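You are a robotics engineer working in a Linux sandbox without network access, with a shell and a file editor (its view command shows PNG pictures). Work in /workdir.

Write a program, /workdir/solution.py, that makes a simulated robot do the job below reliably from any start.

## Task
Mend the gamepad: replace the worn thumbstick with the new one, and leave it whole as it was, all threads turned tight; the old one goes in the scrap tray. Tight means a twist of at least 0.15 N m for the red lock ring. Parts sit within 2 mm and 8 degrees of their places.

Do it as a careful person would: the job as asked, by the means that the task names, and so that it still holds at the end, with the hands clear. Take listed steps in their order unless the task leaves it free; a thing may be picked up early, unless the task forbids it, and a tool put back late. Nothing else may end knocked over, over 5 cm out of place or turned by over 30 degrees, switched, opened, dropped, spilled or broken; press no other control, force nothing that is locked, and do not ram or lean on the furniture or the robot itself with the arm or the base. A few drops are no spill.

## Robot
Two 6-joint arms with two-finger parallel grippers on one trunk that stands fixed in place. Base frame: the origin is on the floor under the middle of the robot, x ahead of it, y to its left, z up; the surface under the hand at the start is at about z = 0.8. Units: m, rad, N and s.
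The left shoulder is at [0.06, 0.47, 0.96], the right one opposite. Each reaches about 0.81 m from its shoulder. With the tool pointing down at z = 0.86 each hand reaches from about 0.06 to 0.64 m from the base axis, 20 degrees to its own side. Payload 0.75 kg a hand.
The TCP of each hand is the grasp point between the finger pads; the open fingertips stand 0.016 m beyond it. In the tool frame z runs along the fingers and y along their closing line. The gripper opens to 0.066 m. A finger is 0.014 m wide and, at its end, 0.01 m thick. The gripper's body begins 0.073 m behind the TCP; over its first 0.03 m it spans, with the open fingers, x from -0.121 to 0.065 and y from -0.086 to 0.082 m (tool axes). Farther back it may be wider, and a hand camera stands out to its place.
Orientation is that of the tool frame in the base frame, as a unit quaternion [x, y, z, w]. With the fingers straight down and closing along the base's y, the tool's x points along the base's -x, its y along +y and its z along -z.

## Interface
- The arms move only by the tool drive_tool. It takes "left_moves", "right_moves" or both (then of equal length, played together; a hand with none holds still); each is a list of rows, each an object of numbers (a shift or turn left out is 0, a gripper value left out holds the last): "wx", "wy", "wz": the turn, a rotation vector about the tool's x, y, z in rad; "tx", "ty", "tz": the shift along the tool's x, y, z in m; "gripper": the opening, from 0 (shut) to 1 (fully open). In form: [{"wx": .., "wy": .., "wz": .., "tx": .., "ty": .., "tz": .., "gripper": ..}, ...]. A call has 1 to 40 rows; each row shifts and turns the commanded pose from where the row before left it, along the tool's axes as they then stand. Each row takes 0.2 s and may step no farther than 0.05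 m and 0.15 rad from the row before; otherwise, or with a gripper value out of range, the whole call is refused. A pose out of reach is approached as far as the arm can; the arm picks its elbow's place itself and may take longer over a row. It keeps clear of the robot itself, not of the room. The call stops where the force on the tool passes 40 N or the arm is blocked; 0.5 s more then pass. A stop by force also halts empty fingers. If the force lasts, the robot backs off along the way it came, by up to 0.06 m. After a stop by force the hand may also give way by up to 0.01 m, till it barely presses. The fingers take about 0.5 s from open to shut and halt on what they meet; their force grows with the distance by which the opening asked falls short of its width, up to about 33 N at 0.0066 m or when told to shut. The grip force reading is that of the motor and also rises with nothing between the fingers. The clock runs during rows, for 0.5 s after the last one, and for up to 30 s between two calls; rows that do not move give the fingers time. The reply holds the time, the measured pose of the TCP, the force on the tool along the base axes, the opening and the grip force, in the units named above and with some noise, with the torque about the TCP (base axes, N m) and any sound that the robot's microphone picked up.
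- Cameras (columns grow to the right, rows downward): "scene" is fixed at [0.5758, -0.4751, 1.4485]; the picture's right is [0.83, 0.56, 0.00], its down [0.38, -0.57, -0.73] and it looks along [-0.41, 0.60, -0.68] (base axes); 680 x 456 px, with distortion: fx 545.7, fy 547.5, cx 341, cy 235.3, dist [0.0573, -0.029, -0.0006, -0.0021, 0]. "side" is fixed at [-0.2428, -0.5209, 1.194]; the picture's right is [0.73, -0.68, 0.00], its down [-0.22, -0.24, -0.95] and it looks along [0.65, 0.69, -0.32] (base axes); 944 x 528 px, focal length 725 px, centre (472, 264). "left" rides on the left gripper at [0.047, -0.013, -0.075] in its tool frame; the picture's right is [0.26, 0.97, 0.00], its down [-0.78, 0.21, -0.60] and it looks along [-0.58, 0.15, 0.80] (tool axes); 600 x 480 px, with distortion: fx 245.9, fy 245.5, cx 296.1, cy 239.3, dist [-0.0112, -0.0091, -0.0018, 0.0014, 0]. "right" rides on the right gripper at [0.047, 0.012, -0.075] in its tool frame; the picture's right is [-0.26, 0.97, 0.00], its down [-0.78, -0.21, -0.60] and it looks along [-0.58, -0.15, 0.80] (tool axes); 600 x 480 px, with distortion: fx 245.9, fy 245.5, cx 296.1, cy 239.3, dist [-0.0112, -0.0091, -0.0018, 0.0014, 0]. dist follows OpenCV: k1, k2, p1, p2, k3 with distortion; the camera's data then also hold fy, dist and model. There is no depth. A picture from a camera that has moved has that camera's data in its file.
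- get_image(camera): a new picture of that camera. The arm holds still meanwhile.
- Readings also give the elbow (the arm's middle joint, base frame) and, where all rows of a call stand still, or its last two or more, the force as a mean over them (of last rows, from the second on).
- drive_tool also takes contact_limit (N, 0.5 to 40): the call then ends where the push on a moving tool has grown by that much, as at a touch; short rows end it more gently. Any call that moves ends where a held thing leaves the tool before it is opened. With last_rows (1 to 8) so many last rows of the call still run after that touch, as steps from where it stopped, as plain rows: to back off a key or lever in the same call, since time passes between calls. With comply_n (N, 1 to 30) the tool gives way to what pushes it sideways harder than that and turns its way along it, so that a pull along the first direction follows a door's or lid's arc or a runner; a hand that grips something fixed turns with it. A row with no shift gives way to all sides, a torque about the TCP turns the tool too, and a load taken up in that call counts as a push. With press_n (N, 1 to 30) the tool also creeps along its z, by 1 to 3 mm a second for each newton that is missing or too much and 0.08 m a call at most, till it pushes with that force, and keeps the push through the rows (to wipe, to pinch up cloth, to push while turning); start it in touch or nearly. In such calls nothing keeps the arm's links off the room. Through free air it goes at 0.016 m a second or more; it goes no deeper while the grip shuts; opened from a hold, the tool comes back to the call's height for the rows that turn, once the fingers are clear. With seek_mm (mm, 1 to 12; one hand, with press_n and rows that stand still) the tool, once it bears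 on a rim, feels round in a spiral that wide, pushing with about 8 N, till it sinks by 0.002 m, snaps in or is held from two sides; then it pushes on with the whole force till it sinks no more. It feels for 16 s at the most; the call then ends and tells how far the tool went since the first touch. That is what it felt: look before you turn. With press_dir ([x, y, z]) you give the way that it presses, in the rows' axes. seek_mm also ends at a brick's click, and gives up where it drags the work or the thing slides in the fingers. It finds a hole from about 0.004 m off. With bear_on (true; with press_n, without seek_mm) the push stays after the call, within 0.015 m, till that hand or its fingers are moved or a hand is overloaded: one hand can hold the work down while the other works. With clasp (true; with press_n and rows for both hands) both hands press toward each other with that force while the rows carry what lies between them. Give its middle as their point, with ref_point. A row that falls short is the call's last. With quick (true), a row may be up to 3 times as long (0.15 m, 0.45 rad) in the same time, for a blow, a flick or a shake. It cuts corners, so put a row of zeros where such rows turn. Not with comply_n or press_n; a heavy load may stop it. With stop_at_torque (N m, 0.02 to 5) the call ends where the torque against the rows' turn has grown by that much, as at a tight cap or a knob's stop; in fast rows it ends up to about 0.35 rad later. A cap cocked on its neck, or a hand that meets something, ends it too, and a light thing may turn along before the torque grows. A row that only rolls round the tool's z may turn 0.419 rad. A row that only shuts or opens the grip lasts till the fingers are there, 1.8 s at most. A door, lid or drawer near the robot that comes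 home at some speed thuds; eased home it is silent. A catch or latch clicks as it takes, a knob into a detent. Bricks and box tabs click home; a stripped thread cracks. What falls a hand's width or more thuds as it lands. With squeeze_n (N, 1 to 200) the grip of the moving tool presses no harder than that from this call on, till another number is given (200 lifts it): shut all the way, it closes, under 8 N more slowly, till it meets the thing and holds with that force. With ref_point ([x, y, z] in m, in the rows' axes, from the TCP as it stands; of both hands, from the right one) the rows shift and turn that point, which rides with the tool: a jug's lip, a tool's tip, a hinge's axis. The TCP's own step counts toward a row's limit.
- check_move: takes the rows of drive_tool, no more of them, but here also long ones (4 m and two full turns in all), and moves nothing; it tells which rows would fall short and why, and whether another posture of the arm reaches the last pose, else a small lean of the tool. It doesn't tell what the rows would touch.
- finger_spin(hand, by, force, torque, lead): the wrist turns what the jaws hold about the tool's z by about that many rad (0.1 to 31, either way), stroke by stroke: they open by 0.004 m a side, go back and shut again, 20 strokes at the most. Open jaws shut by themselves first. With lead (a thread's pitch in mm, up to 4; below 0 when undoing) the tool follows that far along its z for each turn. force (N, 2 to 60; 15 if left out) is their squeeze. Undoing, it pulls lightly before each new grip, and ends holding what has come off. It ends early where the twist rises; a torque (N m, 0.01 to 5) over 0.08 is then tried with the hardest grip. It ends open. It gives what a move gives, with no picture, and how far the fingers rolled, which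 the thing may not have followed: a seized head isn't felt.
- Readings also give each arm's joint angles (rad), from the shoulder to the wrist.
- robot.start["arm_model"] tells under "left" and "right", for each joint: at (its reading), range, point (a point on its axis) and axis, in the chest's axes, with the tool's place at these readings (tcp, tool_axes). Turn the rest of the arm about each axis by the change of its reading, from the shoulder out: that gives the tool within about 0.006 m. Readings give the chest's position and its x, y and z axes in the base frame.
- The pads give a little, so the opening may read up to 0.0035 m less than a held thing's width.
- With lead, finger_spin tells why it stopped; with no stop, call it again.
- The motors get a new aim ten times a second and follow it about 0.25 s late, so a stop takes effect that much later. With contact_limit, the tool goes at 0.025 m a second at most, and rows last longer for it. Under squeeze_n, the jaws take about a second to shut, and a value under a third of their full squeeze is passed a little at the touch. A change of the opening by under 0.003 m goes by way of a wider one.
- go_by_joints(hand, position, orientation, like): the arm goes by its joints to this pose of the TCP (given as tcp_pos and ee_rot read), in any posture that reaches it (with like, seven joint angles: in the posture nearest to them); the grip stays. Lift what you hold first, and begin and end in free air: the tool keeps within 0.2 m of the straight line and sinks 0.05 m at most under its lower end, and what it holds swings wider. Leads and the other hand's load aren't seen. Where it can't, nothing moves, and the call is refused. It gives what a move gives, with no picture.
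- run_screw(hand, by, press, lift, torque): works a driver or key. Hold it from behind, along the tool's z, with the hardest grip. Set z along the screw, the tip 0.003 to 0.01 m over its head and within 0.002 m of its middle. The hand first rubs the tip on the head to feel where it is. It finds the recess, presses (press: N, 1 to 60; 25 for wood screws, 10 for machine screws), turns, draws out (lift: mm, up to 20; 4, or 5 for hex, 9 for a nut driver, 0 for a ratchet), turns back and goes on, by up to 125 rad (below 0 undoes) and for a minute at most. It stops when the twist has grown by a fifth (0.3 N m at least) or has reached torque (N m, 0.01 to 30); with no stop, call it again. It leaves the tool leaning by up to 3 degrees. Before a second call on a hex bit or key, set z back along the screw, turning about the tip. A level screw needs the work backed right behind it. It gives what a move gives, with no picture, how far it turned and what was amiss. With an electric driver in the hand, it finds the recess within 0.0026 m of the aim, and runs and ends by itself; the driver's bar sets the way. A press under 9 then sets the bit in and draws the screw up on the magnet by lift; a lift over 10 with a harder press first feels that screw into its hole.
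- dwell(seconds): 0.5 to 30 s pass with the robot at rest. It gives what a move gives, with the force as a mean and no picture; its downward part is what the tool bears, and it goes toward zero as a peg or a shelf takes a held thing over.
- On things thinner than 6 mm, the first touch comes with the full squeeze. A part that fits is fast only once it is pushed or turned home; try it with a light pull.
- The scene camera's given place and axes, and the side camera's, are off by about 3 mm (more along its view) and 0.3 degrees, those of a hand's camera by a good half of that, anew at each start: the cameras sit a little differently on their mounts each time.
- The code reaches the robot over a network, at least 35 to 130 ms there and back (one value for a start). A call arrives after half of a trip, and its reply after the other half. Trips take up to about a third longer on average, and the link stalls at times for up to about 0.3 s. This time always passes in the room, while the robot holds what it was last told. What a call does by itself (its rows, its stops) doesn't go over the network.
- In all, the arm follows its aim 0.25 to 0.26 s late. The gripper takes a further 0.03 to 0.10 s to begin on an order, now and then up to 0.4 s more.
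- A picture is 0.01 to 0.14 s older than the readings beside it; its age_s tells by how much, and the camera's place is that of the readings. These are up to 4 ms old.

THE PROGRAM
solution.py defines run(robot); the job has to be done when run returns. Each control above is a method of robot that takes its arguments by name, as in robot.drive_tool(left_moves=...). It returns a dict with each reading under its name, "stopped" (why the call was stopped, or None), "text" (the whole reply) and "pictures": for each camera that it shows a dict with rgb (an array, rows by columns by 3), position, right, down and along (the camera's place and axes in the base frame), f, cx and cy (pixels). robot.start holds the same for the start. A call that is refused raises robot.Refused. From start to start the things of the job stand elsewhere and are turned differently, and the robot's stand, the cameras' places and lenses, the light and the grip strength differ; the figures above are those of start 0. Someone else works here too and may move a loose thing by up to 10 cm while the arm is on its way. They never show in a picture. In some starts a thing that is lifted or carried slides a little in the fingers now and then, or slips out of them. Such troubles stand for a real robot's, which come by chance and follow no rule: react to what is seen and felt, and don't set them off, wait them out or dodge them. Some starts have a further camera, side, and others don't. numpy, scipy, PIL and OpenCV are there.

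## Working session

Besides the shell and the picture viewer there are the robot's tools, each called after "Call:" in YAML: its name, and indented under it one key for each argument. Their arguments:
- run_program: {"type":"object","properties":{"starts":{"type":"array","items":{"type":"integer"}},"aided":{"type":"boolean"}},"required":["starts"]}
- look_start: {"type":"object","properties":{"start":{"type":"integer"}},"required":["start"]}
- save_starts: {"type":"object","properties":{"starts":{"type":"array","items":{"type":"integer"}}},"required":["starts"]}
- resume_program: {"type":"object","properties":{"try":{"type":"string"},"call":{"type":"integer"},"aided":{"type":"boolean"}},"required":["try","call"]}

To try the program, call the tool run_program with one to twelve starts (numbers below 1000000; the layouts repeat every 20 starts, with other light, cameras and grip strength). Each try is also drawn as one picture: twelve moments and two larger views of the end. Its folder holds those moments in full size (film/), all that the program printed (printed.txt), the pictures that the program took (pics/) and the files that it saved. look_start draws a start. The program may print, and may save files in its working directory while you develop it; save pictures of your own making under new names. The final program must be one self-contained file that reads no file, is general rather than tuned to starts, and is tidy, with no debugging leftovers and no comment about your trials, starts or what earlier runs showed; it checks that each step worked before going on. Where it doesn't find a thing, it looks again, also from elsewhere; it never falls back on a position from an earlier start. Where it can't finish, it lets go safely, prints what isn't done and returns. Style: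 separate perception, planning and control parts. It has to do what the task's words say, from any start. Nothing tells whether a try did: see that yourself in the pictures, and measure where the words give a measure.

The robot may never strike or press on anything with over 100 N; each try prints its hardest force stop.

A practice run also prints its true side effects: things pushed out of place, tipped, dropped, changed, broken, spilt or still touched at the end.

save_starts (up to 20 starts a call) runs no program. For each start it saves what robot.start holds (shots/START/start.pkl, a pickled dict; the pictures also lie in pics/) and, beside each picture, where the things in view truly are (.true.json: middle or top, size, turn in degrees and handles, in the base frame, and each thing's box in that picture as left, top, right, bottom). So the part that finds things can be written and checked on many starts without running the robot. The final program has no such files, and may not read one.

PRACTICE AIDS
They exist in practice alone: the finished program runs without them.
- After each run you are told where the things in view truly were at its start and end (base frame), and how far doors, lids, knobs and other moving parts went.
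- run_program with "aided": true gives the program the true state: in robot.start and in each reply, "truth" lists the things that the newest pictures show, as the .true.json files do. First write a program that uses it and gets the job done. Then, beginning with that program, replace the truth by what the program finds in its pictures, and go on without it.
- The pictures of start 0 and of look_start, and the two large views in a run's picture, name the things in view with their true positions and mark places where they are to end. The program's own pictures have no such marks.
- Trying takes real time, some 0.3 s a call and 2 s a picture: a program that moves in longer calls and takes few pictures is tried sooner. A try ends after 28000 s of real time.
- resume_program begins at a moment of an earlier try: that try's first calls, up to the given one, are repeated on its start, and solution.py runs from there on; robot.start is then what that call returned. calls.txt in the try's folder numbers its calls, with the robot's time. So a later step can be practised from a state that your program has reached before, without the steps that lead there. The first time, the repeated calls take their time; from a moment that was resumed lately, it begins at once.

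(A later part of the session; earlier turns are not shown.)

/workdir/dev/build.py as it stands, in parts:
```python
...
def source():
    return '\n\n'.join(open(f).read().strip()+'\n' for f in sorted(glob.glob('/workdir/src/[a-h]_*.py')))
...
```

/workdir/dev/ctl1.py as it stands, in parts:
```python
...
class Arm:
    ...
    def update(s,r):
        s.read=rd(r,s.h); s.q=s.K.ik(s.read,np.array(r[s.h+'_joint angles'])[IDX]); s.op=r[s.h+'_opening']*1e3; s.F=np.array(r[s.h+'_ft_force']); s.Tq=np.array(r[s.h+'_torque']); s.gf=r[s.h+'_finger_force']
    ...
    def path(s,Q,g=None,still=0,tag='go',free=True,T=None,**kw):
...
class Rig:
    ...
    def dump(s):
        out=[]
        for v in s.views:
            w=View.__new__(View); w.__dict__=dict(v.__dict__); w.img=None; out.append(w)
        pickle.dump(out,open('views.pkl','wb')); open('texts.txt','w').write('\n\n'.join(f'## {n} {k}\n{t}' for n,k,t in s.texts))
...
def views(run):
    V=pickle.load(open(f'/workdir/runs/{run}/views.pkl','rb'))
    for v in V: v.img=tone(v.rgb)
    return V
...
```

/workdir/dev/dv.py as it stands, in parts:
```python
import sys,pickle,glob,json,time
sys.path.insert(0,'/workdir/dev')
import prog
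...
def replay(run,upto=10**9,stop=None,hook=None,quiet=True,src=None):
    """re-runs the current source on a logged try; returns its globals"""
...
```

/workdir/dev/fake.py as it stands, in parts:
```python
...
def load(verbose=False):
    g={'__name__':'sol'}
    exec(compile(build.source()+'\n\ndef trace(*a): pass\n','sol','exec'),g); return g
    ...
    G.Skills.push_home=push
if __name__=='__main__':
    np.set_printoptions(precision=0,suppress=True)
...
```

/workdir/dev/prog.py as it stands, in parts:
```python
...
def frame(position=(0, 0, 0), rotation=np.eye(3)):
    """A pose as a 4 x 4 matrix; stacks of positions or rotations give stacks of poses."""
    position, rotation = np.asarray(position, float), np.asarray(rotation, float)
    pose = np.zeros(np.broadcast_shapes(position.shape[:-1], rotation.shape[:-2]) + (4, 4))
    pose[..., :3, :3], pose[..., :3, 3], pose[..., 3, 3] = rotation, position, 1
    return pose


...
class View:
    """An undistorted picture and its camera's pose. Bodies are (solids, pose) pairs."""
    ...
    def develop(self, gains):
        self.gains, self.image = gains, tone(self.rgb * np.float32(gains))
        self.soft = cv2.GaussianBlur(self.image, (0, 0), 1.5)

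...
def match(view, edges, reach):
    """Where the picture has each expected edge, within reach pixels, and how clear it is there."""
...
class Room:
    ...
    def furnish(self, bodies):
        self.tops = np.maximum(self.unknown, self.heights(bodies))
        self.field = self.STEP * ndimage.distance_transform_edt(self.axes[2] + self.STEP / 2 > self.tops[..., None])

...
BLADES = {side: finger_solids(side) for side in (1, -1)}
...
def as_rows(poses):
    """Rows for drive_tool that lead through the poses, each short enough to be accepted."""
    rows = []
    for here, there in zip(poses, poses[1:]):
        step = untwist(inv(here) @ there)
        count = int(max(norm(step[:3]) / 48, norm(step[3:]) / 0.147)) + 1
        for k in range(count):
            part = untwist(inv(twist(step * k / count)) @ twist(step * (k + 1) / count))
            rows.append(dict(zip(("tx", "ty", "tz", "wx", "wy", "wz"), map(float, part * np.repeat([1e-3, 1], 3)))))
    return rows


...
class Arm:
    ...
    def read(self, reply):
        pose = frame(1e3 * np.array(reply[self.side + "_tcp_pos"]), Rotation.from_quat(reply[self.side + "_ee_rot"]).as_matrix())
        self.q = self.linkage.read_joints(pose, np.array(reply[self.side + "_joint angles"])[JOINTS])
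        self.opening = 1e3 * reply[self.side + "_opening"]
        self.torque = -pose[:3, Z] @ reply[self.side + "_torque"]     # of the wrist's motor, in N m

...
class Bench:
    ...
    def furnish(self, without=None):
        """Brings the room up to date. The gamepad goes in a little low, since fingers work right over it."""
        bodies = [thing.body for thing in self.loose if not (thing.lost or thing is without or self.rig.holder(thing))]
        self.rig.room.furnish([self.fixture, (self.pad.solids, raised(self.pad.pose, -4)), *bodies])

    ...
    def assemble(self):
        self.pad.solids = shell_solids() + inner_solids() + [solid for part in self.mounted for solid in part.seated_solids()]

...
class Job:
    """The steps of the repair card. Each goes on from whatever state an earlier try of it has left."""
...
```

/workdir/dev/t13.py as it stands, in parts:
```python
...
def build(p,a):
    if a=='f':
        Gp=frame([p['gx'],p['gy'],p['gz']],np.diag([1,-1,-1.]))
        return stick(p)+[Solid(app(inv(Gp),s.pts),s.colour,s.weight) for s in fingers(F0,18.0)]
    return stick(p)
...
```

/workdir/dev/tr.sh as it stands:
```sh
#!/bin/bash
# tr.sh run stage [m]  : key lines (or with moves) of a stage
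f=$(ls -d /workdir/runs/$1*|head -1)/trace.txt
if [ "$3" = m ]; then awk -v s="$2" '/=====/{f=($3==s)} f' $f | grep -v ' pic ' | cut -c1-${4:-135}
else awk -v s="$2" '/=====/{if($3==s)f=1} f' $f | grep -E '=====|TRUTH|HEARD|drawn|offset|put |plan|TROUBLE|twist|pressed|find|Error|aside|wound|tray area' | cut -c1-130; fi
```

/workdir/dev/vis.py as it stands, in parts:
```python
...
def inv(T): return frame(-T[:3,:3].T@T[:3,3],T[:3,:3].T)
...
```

```bash
cd /workdir; for s in 102 119; do echo "--- $s"; grep -E 'find|pad ' runs/036_start$s/trace.txt | head -24| cut -c1-120;  dev/tr.sh 036_start$s plug_in_new_stick | head -30; done; dev/tr.sh 036_start119 plug_in_new_stick m | head -20; grep -n ' pic ' runs/036_start119/trace.txt | awk '{print NR, $0}' | sed -n '44,54p'
```

```text
--- 102
3 right pad 0.86 [ -9.8   7.    8.2  56.4  44.  -50.3]
5 right pad 0.88 [-1.8 -0.6 -0.   0.2  2.2 -0.4]
7 right pad 0.93 [ 1.  -1.4 -1.2 -0.7 -3.1 -2.8]
9 right pad 0.97 [ 1.1 -1.1  0.9  6.9  2.   0.1]
12 left pad 0.88 [  0.8   1.3  -4.   20.2 -11.2   4.1]
14 left pad 0.90 [-2.  -1.9  0.7 -7.7  6.3 -0.2]
16 left pad 0.77 [ 0.  -0.3 -0.1 -4.3 -0.9  1.9]
18 left pad 0.90 [ 0.1  0.2 -1.5 -4.3  1.1  0.3]
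18 find repair card 0.60 0.65 [  80.9 -209.9   -0.4] h-2.1 s0.0
18 find repair card 0.34 0.28 [310.3 -63.1   0. ] h172.0 s0.0
18 find repair card 0.48 0.16 [-54.5  76.3  -0.2] h-178.0 s0.0
18 find repair card 0.37 0.10 [ -6.3 -77.6  -0.1] h-22.0 s0.0
18 find repair card 0.35 0.25 [ -67.5 -182.     0.2] h-4.9 s0.0
18 find scrap tray 0.66 0.64 [ -30.2 -247.6   -0.5] h0.3 s0.0
18 find block 0.61 0.69 [ -38.1 -152.    -0.2] h0.1 s0.0
18 find new thumbstick 0.54 0.78 [  -2.7 -171.7   10.1] h-29.9 s89.5
21   fit gamepad 0.83 341 [ 0.1 -0.9 -0.4] h-0.5 s0.4 [ 0.1 -0.9 -0.4 -0.4 -0.  -0.5]
36   fit gamepad 0.86 432 [-0.4 -1.   0.3] h0.2 s0.2 [-0.4 -0.1  0.6  0.1  0.1  0.8]
38   fit gamepad 0.88 407 [-0.6 -0.9  0.2] h0.1 s0.1 [-0.2  0.1 -0.   0.1 -0.  -0.1]
49   fit gamepad 0.79 355 [ 0.  -1.1  0.1] h-0.2 s0.1 [ 0.6 -0.1 -0.1 -0.   0.  -0.4]
49 drawn 6.37 pad lifted -0.14
67   fit gamepad 0.83 307 [ 0.  -1.1 -0. ] h-0.2 s0.2 [-0.  -0.  -0.1 -0.   0.1 -0. ]
67 drawn 21.32 pad lifted -0.22
96   fit gamepad 0.85 487 [ 0.1 -1.5  0.3] h-0.2 s0.1 [ 0.1 -0.4  0.3  0.1 -0.   0. ]
281 ===== plug_in_new_stick
283 TROUBLE no hand can take the new thumbstick to its place
292 TROUBLE no hand can take the new thumbstick to its place
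301 TROUBLE no hand can take the new thumbstick to its place
310 TROUBLE no hand can take the new thumbstick to its place
319 TROUBLE no hand can take the new thumbstick to its place
328 TROUBLE no hand can take the new thumbstick to its place
337 TROUBLE no hand can take the new thumbstick to its place
344 ===== end
--- 119
3 right pad 0.86 [ -0.2 -17.4  -6.4 -39.   21.6  -1.5]
5 right pad 0.92 [ 1.3 -0.3  0.5 -1.9 -1.3 -1.3]
7 right pad 0.90 [ 1.4  0.1 -0.7 -1.3 -1.7 -2.2]
9 right pad 0.95 [2.4 0.1 0.9 1.6 2.1 0.9]
12 left pad 0.86 [  1.8   6.6  -6.4  34.2 -63.1 -98.5]
14 left pad 0.88 [-1.  -0.8 -0.9  0.7  4.9 -3.4]
16 left pad 0.74 [ 0.6 -0.3  0.1 -3.8 -8.1  1.7]
18 left pad 0.88 [ 0.3 -0.1 -0.9  2.2 -2.9 -2.4]
18 find repair card 0.69 0.66 [  88.8 -222.    -0.3] h-2.8 s0.1
18 find scrap tray 0.66 0.77 [ -30.1 -248.2   -0.2] h-0.1 s0.0
18 find block 0.56 0.66 [ -51.7 -142.9   -0. ] h84.9 s0.0
18 find block 0.49 0.34 [ -47.5 -267.9    0. ] h-0.7 s0.0
18 find block 0.15 0.05 [-13.9  28.6  -0. ] h2.6 s0.0
18 find block 0.09 0.17 [325.3 -49.3   0. ] h33.9 s0.0
18 find new thumbstick 0.70 0.43 [-31.7 -62.3   5.2] h-121.7 s53.8
18 find new thumbstick 0.41 0.19 [141.9  85.5   7.2] h175.1 s86.0
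18 find new thumbstick 0.43 0.24 [141.1 143.8  -0.2] h-157.9 s71.1
18 find new thumbstick 0.45 0.22 [162.7  82.8  -4.3] h165.1 s48.9
18 find new thumbstick 0.41 0.16 [165.7 117.7   0.9] h132.4 s67.2
21   fit gamepad 0.83 309 [-0.4  0.  -0. ] h-0.3 s0.1 [-0.4  0.  -0.   0.  -0.1 -0.3]
38   fit gamepad 0.80 420 [-1.1 -0.4  0.5] h0.4 s0.3 [-0.8 -0.5  0.5 -0.1 -0.3  0.7]
40   fit gamepad 0.84 401 [-1.  -0.2  0.4] h0.4 s0.3 [ 0.1  0.2 -0.1  0.1  0.   0.1]
52   fit gamepad 0.77 384 [-1.2 -0.1  0.4] h0.4 s0.4 [-0.1  0.1  0.1  0.  -0.  -0. ]
52 drawn 6.58 pad lifted 0.06
273 ===== plug_in_new_stick
273 plan new thumbstick right 1.87 [-40.5 -79.8  33.2] h-120.0 s156.2 [-1.9 15.  52.1] h89.8 s150.4
275 TROUBLE the new thumbstick is not seen where it was
290 find new thumbstick 0.62 0.18 [-34.4 -68.6   6.1] h-130.3 s56.9
290 find new thumbstick 0.37 0.20 [-1.8 26.6 20.3] h26.5 s13.7
290 find new thumbstick 0.54 0.14 [-30.6 -62.   14.9] h-114.8 s67.3
290 find new thumbstick 0.58 0.35 [96.9 82.  22.5] h-156.3 s52.4
290 find new thumbstick 0.57 0.19 [ 63.7 101.1  18. ] h-80.0 s24.9
307 find new thumbstick 0.54 0.30 [-25.5 -74.4   0.6] h-141.2 s45.6
307 find new thumbstick 0.41 0.30 [130.1 153.4  -2.8] h-120.6 s68.5
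307 find new thumbstick 0.38 0.15 [142.5  87.4   6.1] h162.0 s82.0
307 find new thumbstick 0.42 0.24 [166.2 109.3   3.6] h-127.2 s75.4
307 find new thumbstick 0.34 0.17 [119.1  80.2  11.2] h-150.7 s97.9
307 TROUBLE the new thumbstick was not found
320 find new thumbstick 0.61 0.19 [-34.1 -69.1   6.2] h-127.3 s56.1
320 find new thumbstick 0.37 0.24 [ 3.7 32.  16.5] h8.7 s6.6
320 find new thumbstick 0.55 0.18 [-31.9 -70.5   2.6] h-119.2 s47.4
320 find new thumbstick 0.53 0.22 [127.5  73.9  -1.6] h172.7 s22.3
320 find new thumbstick 0.53 0.20 [82.6 33.3 33. ] h135.8 s35.2
320 find new thumbstick 0.57 0.19 [ 65.3 101.3  18.4] h-79.7 s25.5
320 find new thumbstick 0.51 0.08 [-75.9 -63.3  77.2] h-150.9 s91.4
337 find new thumbstick 0.55 0.29 [-24.8 -75.8   0.5] h-149.2 s46.3
337 find new thumbstick 0.42 0.27 [129.6 153.2  -2.9] h-124.9 s67.7
337 find new thumbstick 0.37 0.15 [140.   85.8   6.6] h159.4 s81.0
337 find new thumbstick 0.42 0.27 [166.6 109.6   4.9] h-136.4 s79.0
337 find new thumbstick 0.47 0.11 [119.1  61.5   6.9] h-103.5 s25.6
337 TROUBLE the new thumbstick was not found
350 find new thumbstick 0.61 0.17 [-27.  -73.9   6.7] h-139.6 s53.3
350 find new thumbstick 0.35 0.18 [-8.6 18.7 30.3] h-27.7 s15.5
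350 find new thumbstick 0.55 0.18 [-34.4 -69.6   5.3] h-119.2 s49.7
273 ===== plug_in_new_stick
273 plan new thumbstick right 1.87 [-40.5 -79.8  33.2] h-120.0 s156.2 [-1.9 15.  52.1] h89.8 s150.4
274    r [-39.3 -79.9  68.7] h60 l24 err [ 1.2 -0.1  0.5]  F [ 0.8  1.2 -0.6] op65.6 
275   fit new thumbstick 0.06 65 [-31.2 -62.    5.3] h-122.3 s53.6 [-0.4  0.3 -0.4  0.6 -0.1 -0.3]
275 TROUBLE the new thumbstick is not seen where it was
276    l [-76.3 305.6 253.7] h0 l1 err [0.3 0.4 0.3] push0 F [ 3.5 -1.9  3. ] op0.1 
277    l [-76.5 306.  253.9] h0 l1 err [-0.2  0.4  0.2] push0 F [ 2.8 -1.   1.1] op0.1 
278    l [-76.7 306.1 253.8] h0 l1 err [0. 0. 0.] push0 F [ 3.4 -2.8  1.9] op8.1 
279    l [-76.7 306.1 253.7] h0 l1 err [ 0.   0.  -0.1]  F [ 4.1 -2.8  1.1] op8.1 
280    r [-39.5 -80.1  68.6] h60 l24 err [ 0. -0.  0.] push0 F [ 0.5  1.2 -1. ] op65.6 
281    r [-39.5 -80.1  68.6] h60 l24 err [0. 0. 0.] push0 F [-0.2  0.3 -0.5] op65.6 
282    r [-39.5 -80.2  68.6] h60 l24 err [ 0.  -0.1 -0. ]  F [0.2 0.4 0.1] op65.6 
283    r [ -75.9 -497.4  252.2] h0 l1 err [-1.8 -1.5 -0.5]  F [-1.6 -0.9 -0.4] op65.6 
284    l [-76.5 306.7 254. ] h0 l1 err [0. 0. 0.] push0 F [ 4.2 -1.   3. ] op65.9 
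285    l [-17.9 -36.2 135.2] h-90 l11 err [-0.7  1.  -1.8]  F [-0.5  3.6 -0.3] op65.9 
287    l [-53.5 -75.9 136. ] h-31 l13 err [ 3.4  1.  -0.9]  F [-0.4 -0.2 -0.6] op65.9 
289    l [-43.5 -87.2 136.2] h91 l12 err [ 2.8  0.3 -0.7]  F [-1.3  6.7 -1.9] op65.9 
290 find new thumbstick 0.62 0.18 [-34.4 -68.6   6.1] h-130.3 s56.9
290 find new thumbstick 0.37 0.20 [-1.8 26.6 20.3] h26.5 s13.7
290 find new thumbstick 0.54 0.14 [-30.6 -62.   14.9] h-114.8 s67.3
44 375:249  pic right
45 397:267  pic right
46 407:273  pic right
47 413:275  pic right
48 426:286  pic left
49 428:288  pic left
50 430:290  pic left
51 437:292  pic left
52 439:294  pic left
53 441:296  pic left
54 443:298  pic left
```

```bash
cd /workdir && cat > dev/pics.py <<'E'
import cv2,numpy as np,glob,sys
# pics.py run out n1 n2 ... : tiles the nth pictures of a run
run,out,*ns=sys.argv[1:]
fs=sorted(glob.glob(glob.glob(f'/workdir/runs/{run}')[0]+'/pics/*.png')); fs=[f for f in fs if '/000_' not in f]
ims=[cv2.putText((255*(cv2.resize(cv2.imread(fs[int(n)-1]),(600,480))/255.)**0.75).astype(np.uint8),n,(5,25),0,0.9,(0,0,255),2) for n in ns]
c=2 if len(ims) in(2,4) else min(3,len(ims))
while len(ims)%c: ims.append(ims[0]*0)
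cv2.imwrite(f'/workdir/pics/{out}.png',np.vstack([np.hstack(ims[i:i+c]) for i in range(0,len(ims),c)]))
E
python dev/pics.py 036_start119 a 47 48 49 50; python - <<'E'
import json,glob
for f in glob.glob('/workdir/shots/19/pics/*right*.true.json')+glob.glob('/workdir/shots/19/pics/*scene*.true.json'):
    d=json.load(open(f)); d=d if isinstance(d,list) else d.get('things',d)
    for t in d:
        if 'new' in t['name'] or 'block' in t['name']: print(t)
E
```

```text
{'name': 'new thumbstick', 'centre': [0.271, -0.006, 0.816], 'size': [0.021, 0.021, 0.04], 'yaw': -167.0, 'tilt': 56, 'foot_top_z': [0.796, 0.836], 'box': [339, -26, 389, 28]}
{'name': 'spare part block', 'centre': [0.261, -0.048, 0.806], 'size': [0.05, 0.05, 0.012], 'yaw': -95.0, 'tilt': 0, 'foot_top_z': [0.8, 0.812], 'box': [275, -39, 340, 47]}
{'name': 'new thumbstick', 'centre': [0.271, -0.006, 0.816], 'size': [0.021, 0.021, 0.04], 'yaw': -167.0, 'tilt': 56, 'foot_top_z': [0.796, 0.836], 'box': [353, 298, 373, 318]}
{'name': 'spare part block', 'centre': [0.261, -0.048, 0.806], 'size': [0.05, 0.05, 0.012], 'yaw': -95.0, 'tilt': 0, 'foot_top_z': [0.8, 0.812], 'box': [356, 311, 393, 339]}
```

View /workdir/pics/a.png

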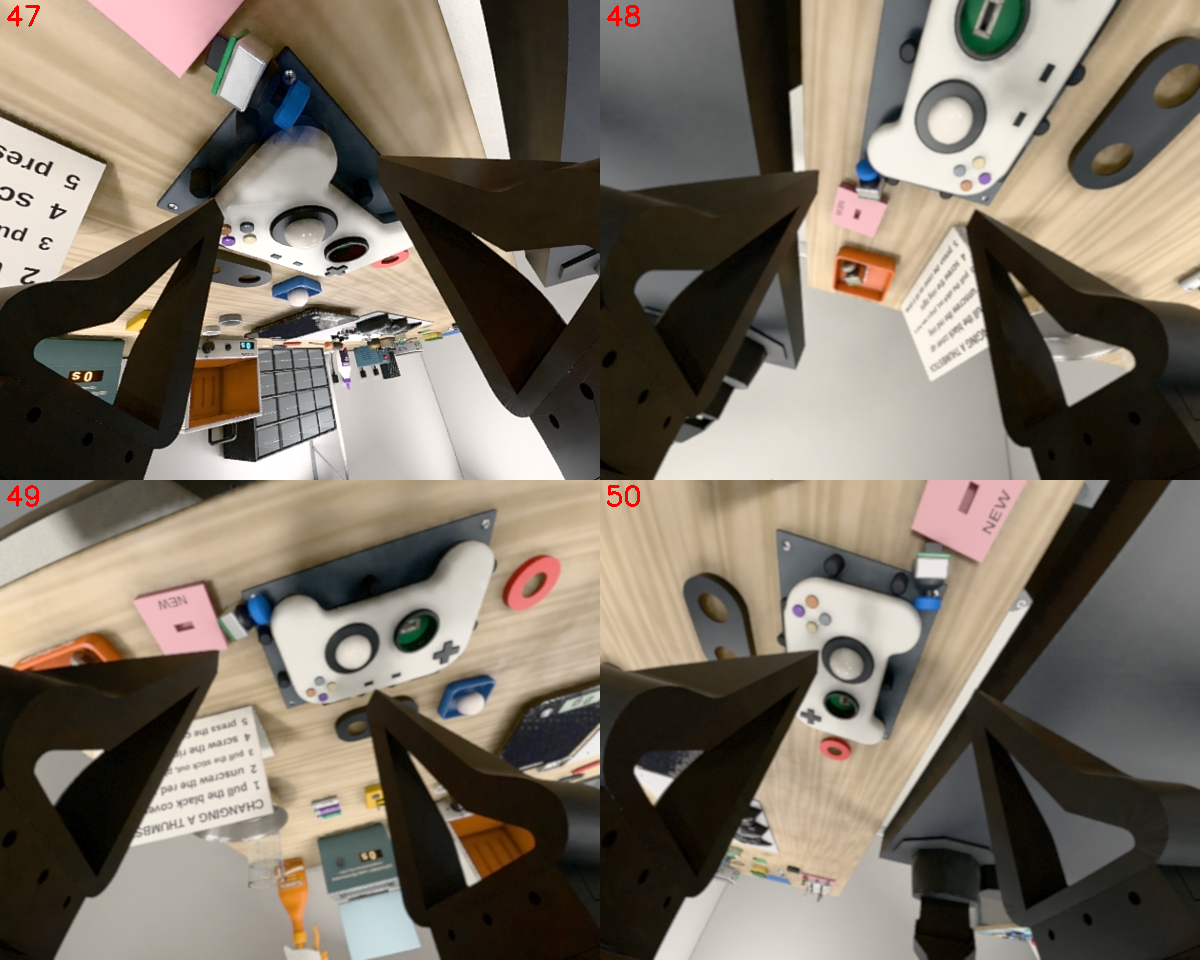

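```bash
cd /workdir && cp -r src src_bak3 && cat > dev/cap.py <<'E'
import sys; sys.path.insert(0,'/workdir/dev')
from dv import *
# cap.py run stage|upto out : replays a run and pickles the state of the job
def capture(run,stop=None,upto=10**9,src=None):
    g=replay(run,upto=upto,stop=stop,src=src); J=g['_J']
    if 'DIFFERS' in g['out']: print([l for l in g['out'].splitlines() if 'DIFFERS' in l])
    b=J.bench
    S=dict(things={t.name:(t.pose,t.lost) for t in (b.pad,b.tray,b.block,b.card,b.cover,b.ring,b.worn,b.new)},
           mounted=[t.name for t in b.mounted],loose=[t.name for t in b.loose],
           arms={a.side:dict(base=a.linkage.base,errors=a.linkage.errors,q=a.q,command=a.command,opening=a.opening,mount=a.mount,gains=a.gains,held=a.held,thing=a.thing and a.thing.name) for a in J.rig.arms},
           unknown=J.rig.room.unknown,bare=J.rig.room.bare,
           views=[dict(n=v.n,side=v.side,rgb=v.rgb,pose=v.pose,gains=v.gains,focal=v.focal,centre=v.centre,size=v.size,valid=v.valid,clear=v.clear,opening=v.opening) for v in g['_VIEWS']],
           start=g['_L'].start)
    return S
def restore(S):
    class R: start=S['start']; Refused=Exception
    J=Job(R); b=J.bench; T={t.name:t for t in (b.pad,b.tray,b.block,b.card,b.cover,b.ring,b.worn,b.new)}
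    for k,(p,l) in S['things'].items(): T[k].pose,T[k].lost=p,l
    b.mounted=[T[k] for k in S['mounted']]; b.loose=[T[k] for k in S['loose']]; b.assemble()
    for a in J.rig.arms:
        d=S['arms'][a.side]; a.linkage.base,a.linkage.errors=d['base'],d['errors']
        for k in ('q','command','opening','mount','gains','held'): setattr(a,k,d[k])
        a.thing=T.get(d['thing'])
    J.rig.room.unknown,J.rig.room.bare=S['unknown'],S['bare']; b.furnish()
    V=[]
    for d in S['views']:
        v=View.__new__(View); v.__dict__.update(d); v.develop(d['gains']); a=getattr(J.rig,d['side'])
        v.fingers=[(s,inv(a.mount)@frame((0,k*d['opening']/2,0))) for k,s in BLADES.items()]; V.append(v)
    return J,V
def load(name): return restore(pickle.load(open(f'/workdir/dev/st_{name}.pkl','rb')))
if __name__=='__main__':
    run,where,out=sys.argv[1:4]
    src=open(sys.argv[4]).read() if len(sys.argv)>4 else None
    S=capture(run,upto=int(where),src=src) if where.isdigit() else capture(run,stop=where,src=src)
    pickle.dump(S,open(f'/workdir/dev/st_{out}.pkl','wb'))
E
python - <<'E'
import sys; sys.path.insert(0,'dev'); import build; open('dev/src036.py','w').write(build.source())
E
(python dev/cap.py 036_start102 plug_in_new_stick 102 & python dev/cap.py 036_start119 307 119; wait); ls -la dev/*.pkl; dev/tr.sh 036_start116 plug_in_new_stick | head -60
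```

```text
-rw-r--r-- 1 agent agent      3759 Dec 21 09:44 dev/inner.pkl
-rw-r--r-- 1 agent agent 637872316 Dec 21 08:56 dev/padba.pkl
-rw-r--r-- 1 agent agent  72389838 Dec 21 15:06 dev/st_102.pkl
-rw-r--r-- 1 agent agent  88235254 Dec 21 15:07 dev/st_119.pkl
-rw-r--r-- 1 agent agent 855833596 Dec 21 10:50 dev/survey.pkl
302 ===== plug_in_new_stick
306 TROUBLE the new thumbstick is not seen where it was
318 find new thumbstick 0.46 0.31 [-3.2 28.3 10.5] h-1.8 s4.3
318 find new thumbstick 0.47 0.24 [-10.5  25.3  13.6] h17.4 s12.9
318 find new thumbstick 0.50 0.17 [156.2  80.2   7.1] h-138.3 s76.9
318 find new thumbstick 0.37 0.18 [136.7 102.    2. ] h-150.6 s80.2
318 find new thumbstick 0.46 0.25 [136.1 136.6  -2.7] h-130.9 s60.3
318 find new thumbstick 0.33 0.11 [ 68.2 114.6  21.5] h-42.4 s30.3
318 find new thumbstick 0.42 0.12 [55.4 43.2 49.4] h65.5 s59.9
335 find new thumbstick 0.37 0.18 [132.   75.9   0.7] h135.8 s75.0
335 find new thumbstick 0.50 0.22 [158.7  71.4  10.8] h99.3 s87.9
335 find new thumbstick 0.45 0.22 [136.9 136.5  -3.7] h-129.3 s60.1
335 find new thumbstick 0.58 0.77 [ -44.1 -167.2   10.5] h-122.0 s88.1
335 plan new thumbstick right 3.51 [ -56.1 -197.    22.6] h67.6 s146.9 [-1.  15.4 57.3] h-88.8 s124.7
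367 TRUTH new thumbstick [ -51. -187.   11.] 67.00 90
380 aside [-0.2 -0.9  0. ] -0.28
384 aside [0.8 1.8 0. ] -1.80
392 aside [-0.8 -0.7  0. ] 0.35
400 aside [-1.5 -0.4  0. ] -0.08
408 aside [-0.1  3.5  0. ] -6.75
408 TRUTH new thumbstick [-1. 25. 56.] -85.00 5
426 put new thumbstick height 17.13 [ -5.7   7.9 -17.1]
426 TRUTH new thumbstick [ 4. 19. 54.] -84.00 11
434 aside [-2.1 -1.1  0. ] -3.52
442 aside [0.2 2.1 0. ] -0.36
445 aside [-0.2  0.6  0. ] -2.44
453 aside [-0.  -0.1  0. ] 0.06
453 TRUTH new thumbstick [ 0. 25. 49.] -88.00 4
459 put new thumbstick height 12.22 [ -0.4  -0.2 -12.2]
459 TRUTH new thumbstick [ 0. 25. 49.] -88.00 5
467 aside [-0.2  1.7  0. ] -2.94
475 aside [-1.1  2.2  0. ] -5.06
480 aside [ 0.3 -1.1  0. ] -3.63
482 aside [-0.1  0.   0. ] -1.70
482 TRUTH new thumbstick [ 1. 26. 51.] -87.00 3
489 put new thumbstick height 12.64 [ -0.4  -0.6 -12.6]
489 TRUTH new thumbstick [ 1. 26. 49.] -86.00 4
497 aside [-0.7  0.9  0. ] -0.45
505 aside [-1.9  0.   0. ] -0.13
508 aside [0.1 1.2 0. ] -3.63
514 aside [-0.2 -0.4  0. ] -2.20
514 TRUTH new thumbstick [ 0. 26. 51.] -87.00 2
525 put new thumbstick height 15.65 [ -2.7  -2.5 -15.6]
525 TRUTH new thumbstick [ 1. 28. 53.] -87.00 3
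533 aside [-0.3 -0.8  0. ] -4.02
538 aside [ 0.2 -1.2  0. ] -3.75
546 aside [0.5 1.3 0. ] -30.09
554 aside [-1.5  0.   0. ] -7.00
562 aside [-0.2 -0.7  0. ] 0.06
562 TRUTH new thumbstick [ 1. 25. 49.] -89.00 2
571 put new thumbstick height 6.34 [-0.1 -1.9 -6.3]
571 TRUTH new thumbstick [ 0. 25. 43.] -88.00 2
575 offset 1.02 6.19 0.06
575 TRUTH new thumbstick [ 1. 25. 43.] -88.00 3
579 offset 1.04 5.94 0.04
579 TRUTH new thumbstick [ 1. 25. 43.] -88.00 3
594 pressed 1.04 5.58 0.04
597 offset 1.07 6.46 0.04
597 TRUTH new thumbstick [ 1. 27. 43.] -89.00 2
612 TRUTH new thumbstick [ 1. 26. 43.] -89.00 2
```

```bash
cd /workdir && rm -f dev/padba.pkl dev/survey.pkl; grep -E '^(30[2-6]|36[0-9]|3[7-9][0-9]|4[0-3][0-9]) ' runs/036_start116/trace.txt | grep -v ' pic ' | cut -c1-125; python - <<'E'
import pickle
L=pickle.load(open('/workdir/runs/036_start116/log.pkl','rb'))
for n in (379,383,407,425): print(L[n][2].get('right_joint angles'))
E
```

```text
302   fit scrap tray 0.91 135 [ -27.3 -249.    -8.9] h1.3 s0.8 [ 2.4  0.  -7.6 -0.9 -0.9  0. ]
302 tray area 315
302 ===== plug_in_new_stick
303    r [-176.4 -548.3  249. ] h-0 l2 err [-2.9 -1.4  2. ]  F [-1.  -0.9  2.1] op65.6 
304    l [-172.1  253.3  248.8] h-0 l1 err [0. 0. 0.] push0 F [-0.3 -0.4  0.9] op65.7 
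305    l [-1.3 25.9 91. ] h-89 l0 err [-0.4  0.6  0.6]  F [ 0.9 -0.3  0.3] op65.7 
306   fit gamepad 0.95 627 [-0.6  0.7 -0.3] h0.9 s0.4 [ 0.3 -2.4  0.6  0.6 -0.5 -0.7]
306   fit new thumbstick 0.20 76 [-7.5 28.1 18.1] h-9.6 s8.1 [-7.5  2.3  3.  -1.2  9.3 -9. ]
306 TROUBLE the new thumbstick is not seen where it was
360    r [ -57.6 -193.4   26.7] h-112 l39 err [-0.   3.   2.7]  F [-0.2 -0.8 -1. ] op32.9 
361    r [ -57.9 -194.2   26.1] h-112 l39 err [-0.5  2.3  2.2]  F [ 0.5 -0.5  0.3] op32.9 
362    r [ -57.8 -194.4   25.9] h-112 l39 err [-0.4  2.1  2. ]  F [-1.5 -1.3  0.7] op32.9 
363    r [ -57.6 -194.5   25.9] h-112 l39 err [-0.3  2.1  2.1]  F [0.6 1.5 0.1] op32.9 
364    r [ -56.7 -194.4   26.2] h-112 l39 err [0.5 2.2 2.4]  F [1.5 2.6 0.5] op32.9 
365    r [ -57.7 -195.    25.2] h-112 l38 err [-0.2  1.4  1.3]  F [ 2.4  2.1 -0.9] op32.9 
366    r [ -55.9 -195.3   26.3] h-113 l39 err [1.3 0.9 1. ]  F [ 1.8  2.4 -0.6] op32.9 
367    r [ -56.  -195.8   25.9] h-113 l39 err [0. 0. 0.] push0 F [ 0.3 -0.2  0.1] op19.7 
367 TRUTH new thumbstick [ -51. -187.   11.] 67.00 90
368    r [ -55.8 -193.9   47.6] h-113 l39 err [0.2 1.9 1.6]  F [2.8 2.2 0.5] op19.7 
369    r [ -56.3 -193.6   84.6] h-113 l40 err [-0.4  0.3  1.1]  F [ 1.2  1.1 -0.7] op19.7 
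370   fit new thumbstick 0.89 118 [ -44.4 -163.8   69. ] h-144.9 s87.8 [ 4.7  0.1  0.4  0.5 -6.  -0.7]
371    r [ 0.2 10.7 77. ] h91 l48 err [ 1.2 -1.4 -2.7]  F [ 3.9  4.  -0.4] op19.7 
372   fit new thumbstick 0.78 127 [ 0.1 24.3 44.5] h90.4 s0.8 [-0.6  0.   0.2 -0.   0.4 -0.3]
372   fit gamepad 0.76 526 [-1.1  2.4  0.4] h1.2 s0.8 [-0.5  1.6  0.7 -1.   0.5  0.3]
373    r [ 0.2 14.6 60.6] h91 l48 err [ 1.  -0.7 -3. ]  F [ 8.5 10.8  1.8] op19.7 
374    r [ 0.1 14.7 60.6] h91 l48 err [ 1.  -0.7 -3.1]  F [10.9 13.2  1.9] op19.7 
375    r [-0.2 14.1 60.7] h91 l47 err [ 0.7 -1.2 -3. ]  F [-5.4 -5.4 -1.1] op19.7 
376    r [ 0.  14.8 60.6] h91 l47 err [ 1.1 -0.7 -3.2]  F [10.4 13.7  1.1] op19.7 
377    r [-0.7 14.4 60.7] h92 l48 err [ 0.4 -1.1 -3. ]  F [ 9.8 14.4  0.4] op19.7 
378    r [-0.8 14.4 60.7] h91 l47 err [ 0.3 -1.  -3. ]  F [ 8.8 11.5  1.3] op19.7 
379    r [-1.  14.4 60.8] h91 l47 err [ 0.2 -1.  -2.9]  F [-1.5 -0.2 -0.2] op19.7 
380   fit new thumbstick 0.72 92 [-1.5 29.6 28.4] h89.7 s1.5 [ 1.9  0.3  0.2  0.4 -2.8 -0.9]
380   fit gamepad 0.64 551 [-1.2  2.5 -0. ] h1.2 s0.7 [-0.1  0.2 -0.4  0.  -0.1  0. ]
380 aside [-0.2 -0.9  0. ] -0.28
381    r [ 0.5 13.8 66.2] h93 l45 err [ 1.1 -1.4  2.4]  F [ -8.8 -12.6   0.6] op19.7 
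382    r [-0.1 14.1 61.6] h93 l44 err [ 0.8 -1.2 -2.3]  F [-5.1 -4.4  0. ] op19.7 
383    r [-1.2 15.4 63.8] h93 l44 err [-0.3 -0.  -0.1]  F [1.6 2.8 0.2] op19.7 
384   fit new thumbstick 0.84 90 [-1.5 27.9 30.3] h90.2 s3.6 [-1.  -0.1 -0.3 -0.1  2.2 -0.8]
384   fit gamepad 0.68 542 [-0.5  3.2  0.4] h1.1 s0.7 [ 0.7  0.7  0.5  0.  -0.  -0.1]
384 aside [0.8 1.8 0. ] -1.80
385    r [ 0.2 14.5 61.1] h94 l47 err [-0.1 -1.1 -2.9]  F [-6.4 -7.2 -1.1] op19.7 
386    r [ 1.3 14.7 61. ] h93 l47 err [ 1.1 -0.8 -3. ]  F [11.5 14.2  0.6] op19.7 
387    r [-0.2 15.6 68.1] h94 l47 err [-0.4  0.   4.1]  F [-1.8 -3.6  0.2] op19.7 
388    r [ 0.5 14.1 61.2] h93 l47 err [ 0.4 -1.6 -2.8]  F [ 7.2 10.  -0.6] op19.7 
389    r [ 0.4 14.  61.1] h93 l47 err [ 0.5 -1.7 -3. ]  F [2.2 4.  0.8] op19.7 
390    r [ 0.7 13.8 62.4] h94 l47 err [ 1.  -1.9 -1.6]  F [-6.8 -8.3 -1. ] op19.7 
391    r [-0.3 15.6 60.9] h93 l47 err [ 0.2 -0.2 -3.2]  F [12.  14.2  1.8] op19.7 
392   fit new thumbstick 0.67 91 [-0.5 29.6 28. ] h89.5 s1.8 [-0.1  0.  -0.1  0.2  0.8 -0.5]
392   fit gamepad 0.61 450 [-0.9  2.8  0.3] h1.1 s0.8 [-0.4 -0.5 -0.2 -0.   0.1 -0. ]
392 aside [-0.8 -0.7  0. ] 0.35
393    r [-0.6 14.2 60.8] h95 l47 err [ 0.2 -1.1 -3.2]  F [10.1 12.1 -1. ] op19.7 
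394    r [-0.4 14.5 60.7] h94 l47 err [ 0.6 -0.8 -3.3]  F [ 7.8  9.8 -0.1] op19.7 
395    r [ 1.1 12.6 60.8] h94 l48 err [ 1.1 -2.2 -3. ]  F [-0.2  0.4 -0.4] op19.7 
396    r [-1.6 15.  63.6] h94 l48 err [-1.5  0.2 -0.1]  F [1.9 2.  0.6] op19.7 
397    r [ 0.5 13.4 62.5] h94 l47 err [ 0.4 -1.4 -1.1]  F [-7.8 -7.5 -0.7] op19.7 
398    r [-0.5 14.5 62.5] h94 l47 err [-0.4 -0.5 -1.4]  F [-0.5 -1.1  0. ] op19.7 
399    r [ 0.6 14.4 60.7] h94 l47 err [ 0.8 -0.7 -3.1]  F [ 4.9  5.8 -0.3] op19.7 
400   fit new thumbstick 0.73 94 [ 0.1 28.2 28.4] h90.3 s0.9 [-0.4 -0.3  0.5 -0.7 -1.8 -0.4]
400   fit gamepad 0.62 450 [-0.8  1.6  0.2] h1.5 s0.9 [ 0.1 -1.2 -0.1 -0.   0.1  0.3]
400 aside [-1.5 -0.4  0. ] -0.08
401    r [ 0.4 15.9 69.6] h94 l46 err [0.1 0.9 6. ]  F [ -9.3 -11.8   2.5] op19.7 
402    r [-0.6 14.3 62.1] h94 l46 err [-0.9 -0.7 -1.5]  F [-7.  -8.1 -1.3] op19.7 
403    r [ 0.5 14.1 63.5] h94 l46 err [ 0.4 -1.  -0.1]  F [-6.7 -8.2  0.5] op19.7 
404    r [ 2.  14.5 66.8] h94 l46 err [ 1.8 -0.6  3.4]  F [-4.9 -7.1  0.5] op19.7 
405    r [ 1.1 15.  68.5] h94 l46 err [ 1.  -0.3  4.8]  F [ -9.5 -12.4   1.4] op19.7 
406    r [ 1.  15.3 61.1] h94 l46 err [ 0.7  0.3 -2.5]  F [ 9.6 12.   2. ] op19.7 
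407    r [ 0.8 15.6 68.4] h95 l46 err [0.4 0.6 4.8]  F [ -9.7 -11.4   1.8] op19.7 
408   fit new thumbstick 0.78 109 [ 0.1 26.8 35.2] h92.2 s5.6 [-1.9 -0.5 -0.6 -0.6  4.7  0.5]
408   fit gamepad 0.78 518 [-0.1  3.1  0.4] h1.6 s0.9 [ 0.7  1.5  0.2 -0.  -0.   0.1]
408 aside [-0.1  3.5  0. ] -6.75
408 TRUTH new thumbstick [-1. 25. 56.] -85.00 5
409    r [ 1.3 15.9 69.8] h95 l46 err [0.7 0.6 3.9] push0 F [-5.6 -7.8  5.6] op19.7 
410    r [ 1.9 13.1 61.3] h96 l45 err [ 0.5 -1.  -2.2] push-1 F [0.4 0.2 7.7] op19.7 
411    r [ 2.1 12.9 63.2] h96 l45 err [ 0.3 -0.   3.3] push0 F [-15.1 -18.9   4.1] op19.7 
412    r [ 3.6 10.7 62. ] h96 l44 err [ 1.4 -0.4  5. ] push-1 F [-3.5 -3.8  9.2] op19.7 
413    r [ 4.1 10.7 63. ] h97 l44 err [0.6 0.2 2.9] push0 F [-13.3 -17.3   4.7] op19.7 
414    r [ 4.9 10.8 61.7] h97 l44 err [0.6 1.8 4.9] push-1 F [-1.  -0.9  8.8] op19.7 
415    r [ 4.6 11.2 66.8] h98 l44 err [-0.1  0.6  6.8] push0 F [-15.9 -20.3   6.4] op19.7 
416    r [ 4.6 10.3 62.1] h98 l43 err [-0.2  0.8  1.4] push-1 F [-10.9 -12.6   5.5] op19.7 
417    r [ 4.9 10.7 65.3] h99 l43 err [0.4 0.7 5.2] push0 F [-15.4 -18.6   5.2] op19.7 
418    r [ 4.3 10.1 62.1] h99 l43 err [-0.7  1.1  2.9] push-1 F [-1.  -1.   6.9] op19.7 
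419    r [ 4.6 10.9 62.1] h99 l43 err [0.5 1.1 1.9] push0 F [5.3 5.7 6.6] op19.7 
420    r [ 5.4 12.1 66.1] h100 l43 err [0.6 2.9 9.5] push-1 F [-8.3 -8.2  2.9] op19.7 
421    r [ 4.8 10.8 62.1] h100 l42 err [-1.   1.9  5.6] push-2 F [ 3.9  4.8 10.3] op19.7 
422    r [ 5.2 11.1 63.8] h101 l42 err [0.5 0.6 3.5] push0 F [-8.4 -9.2  5.3] op19.7 
423    r [ 4.4 10.6 62.7] h101 l42 err [-0.9  1.2  4.9] push-1 F [-1.3 -1.3 10.9] op19.7 
424    r [ 4.3 10.9 62.7] h101 l42 err [0.1 0.6 2.4] push0 F [ -8.1 -10.9   4.3] op19.7 
425    r [ 4.7 10.8 67.5] h102 l42 err [ 0.4 -0.1  4.7] push0 F [ -9.3 -11.7   0.7] op19.7 
426   fit new thumbstick 0.84 107 [ 7.1 20.6 33.8] h93.5 s9.8 [ 1.   0.2  0.4  0.2 -3.   0.3]
426   fit gamepad 0.78 538 [1.5 2.3 1. ] h0.4 s0.7 [ 1.6 -0.9  0.6  0.1 -0.2 -1.2]
426 put new thumbstick height 17.13 [ -5.7   7.9 -17.1]
426 TRUTH new thumbstick [ 4. 19. 54.] -84.00 11
427    r [ 6.2 13.4 61.8] h92 l48 err [ 3.7 -2.2 -2.5]  F [2.9 2.7 0. ] op19.7 
428    r [ 3.2 15.2 65.7] h92 l48 err [ 0.7 -0.4  1.5]  F [-7.7 -9.6  0.9] op19.7 
429    r [ 3.2 15.4 60.8] h92 l48 err [ 0.7 -0.3 -3.6]  F [4.2 5.3 0.3] op19.7 
430    r [ 2.7 15.4 61.6] h92 l48 err [ 0.2 -0.3 -2.7]  F [ 3.1  2.7 -1.3] op19.7 
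431    r [ 3.2 14.9 64.2] h93 l47 err [ 0.7 -0.8 -0.1]  F [-1.7 -1.7  0.1] op19.7 
432    r [ 1.8 16.  63.1] h92 l47 err [-0.6  0.1 -1. ]  F [-2.5 -2.2 -1.6] op19.7 
433    r [ 3.1 15.7 64.7] h92 l47 err [ 0.9 -0.2  0.2]  F [-8.5 -8.9 -0.6] op19.7 
434   fit new thumbstick 0.81 87 [ 2.5 29.9 31.8] h89.5 s1.4 [ 1.3  0.1 -0.2  0.4 -0.1 -0.5]
434   fit gamepad 0.69 452 [0.  2.  0.2] h0.2 s0.9 [-1.5 -0.3 -0.8 -0.1  0.3 -0.1]
434 aside [-2.1 -1.1  0. ] -3.52
435    r [ 1.8 14.3 63. ] h93 l47 err [ 0.6 -0.5 -1.7]  F [ 1.2  0.1 -0.7] op19.7 
436    r [ 2.1 13.9 61.1] h93 l46 err [ 1.  -0.8 -1.9]  F [8.5 9.5 1.3] op19.7 
437    r [ 0.7 14.4 61.1] h93 l46 err [-0.3 -0.5 -2.9]  F [ 9.  10.4 -0.1] op19.7 
438    r [ 1.5 14.  63.1] h93 l46 err [ 0.5 -0.8 -0.9]  F [-3.1 -2.3 -1. ] op19.7 
439    r [ 2.1 14.1 61.2] h93 l46 err [ 1.4 -0.7 -1.9]  F [ 9.3 12.   1.7] op19.7 
[0.92, 1.094, 0.0, 0.63, 0.731, 0.791, -1.018]
[0.927, 1.148, 0.0, 0.49, 0.637, 0.897, -0.935]
[0.909, 1.187, 0.0, 0.414, 0.695, 0.953, -0.983]
[0.927, 1.18, 0.0, 0.391, 0.552, 0.974, -0.97]
```

```bash
cd /workdir && grep -E 'find new' runs/036_start116/trace.txt | head -6; cat > dev/t1.py <<'E'
import sys; sys.path.insert(0,'/workdir/dev')
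from cap import *
J,V=load('102'); a=J.rig.left; lk=a.linkage
print('upper',norm(lk.upper),'fore',lk.fore,'hand',lk.hand,'crook',np.arctan2(lk.upper[0],lk.upper[2]),'limits',lk.limits.T)
import glob,re
for f in sorted(glob.glob('/workdir/runs/03[56]*/log.pkl')):
    L=pickle.load(open(f,'rb')); T=open(f.replace('log.pkl','trace.txt')).read().splitlines(); out=[]
    for i,l in enumerate(T):
        m=re.match(r'(\d+) put (\w+)',l)
        if m:
            n=int(m.group(1))-1
            while L[n][0]!='drive_tool': n-=1
            side=[k for k in L[n][1] if k.endswith('_moves')][0][:-6]; q=L[n][2][side+'_joint angles']
            out.append(f'{m.group(2)[:4]}:{side[0]}{q[3]:.2f}/{q[5]:.1f}')
    print(f.split('/')[-2][4:],' '.join(out))
E
python dev/t1.py
```

```text
18 find new thumbstick 0.37 0.21 [133.1  76.4   6.1] h157.4 s86.2
18 find new thumbstick 0.43 0.19 [151.3 119.7   0.9] h178.5 s74.6
18 find new thumbstick 0.43 0.22 [158.   79.2  -5.4] h-175.6 s57.4
18 find new thumbstick 0.55 0.24 [ -26.7 -219.     7.8] h145.6 s82.9
18 find new thumbstick 0.34 0.16 [166.5 125.8   1.3] h-126.9 s73.0
18 find new thumbstick 0.37 0.21 [133.1  76.4   6.1] h157.4 s86.2
upper 305.83959848260326 fore 300.03244824518566 hand 199.82775082555477 crook 0.19596488475515123 limits [[-3.05 -1.82  0.03 -3.05 -1.83 -3.05]
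 [ 3.05  1.22  3.11  3.05  2.2   3.05]]
start0 cove:l1.06/1.3 lock:l2.08/0.8 worn:r2.06/0.7 new:l1.53/1.1 lock:l1.55/1.1 cove:l1.41/1.2
start14 cove:l1.38/1.1 lock:l1.71/0.9 worn:l1.44/0.6 new:l1.85/1.0 lock:l1.86/1.0 cove:l1.83/1.0
start17 cove:l1.02/1.3 lock:l1.88/0.9 worn:r2.39/0.5 new:r1.17/1.2 lock:l1.17/1.3 lock:l1.12/1.4 cove:l1.06/1.3
start3 cove:l1.00/1.3 lock:l1.99/0.9 worn:l0.80/1.2 new:l1.95/0.8 lock:l1.65/1.1 cove:l1.57/1.1
start101 cove:l1.30/1.1 lock:l1.73/0.9 worn:r1.98/0.8 new:l1.66/1.1 new:l1.66/1.1 lock:l1.72/1.0 cove:l1.61/1.0
start102 cove:l1.25/1.2 lock:l2.23/0.7 worn:r1.98/0.9
start104 cove:l1.74/1.0 lock:l1.58/1.1 worn:r1.99/0.7 new:l1.30/1.1 lock:l1.08/1.4 cove:l1.03/1.3
start108 cove:l1.10/1.2 lock:l2.02/0.9 worn:r2.21/0.7 new:r0.93/1.2 lock:l1.50/1.1 cove:l1.37/1.2
start111 cove:l1.79/0.9 lock:l0.96/1.3 worn:r1.63/1.1 new:l1.71/0.8 lock:l1.31/1.3 cove:l1.24/1.2
start112 cove:l1.08/1.2 lock:l1.98/0.8 worn:r2.24/0.6 new:r0.99/1.1 lock:l1.45/1.2 cove:l1.34/1.2
start116 cove:l1.96/0.8 lock:l0.91/1.3 worn:r1.47/1.1 new:r0.39/1.0 new:r0.60/0.8 new:r0.55/0.8 new:r0.52/0.9 new:r0.71/0.7 lock:l1.59/1.0 cove:l1.50/1.1
start119 cove:l1.15/1.2 lock:l2.07/0.8 worn:r1.99/0.9
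```

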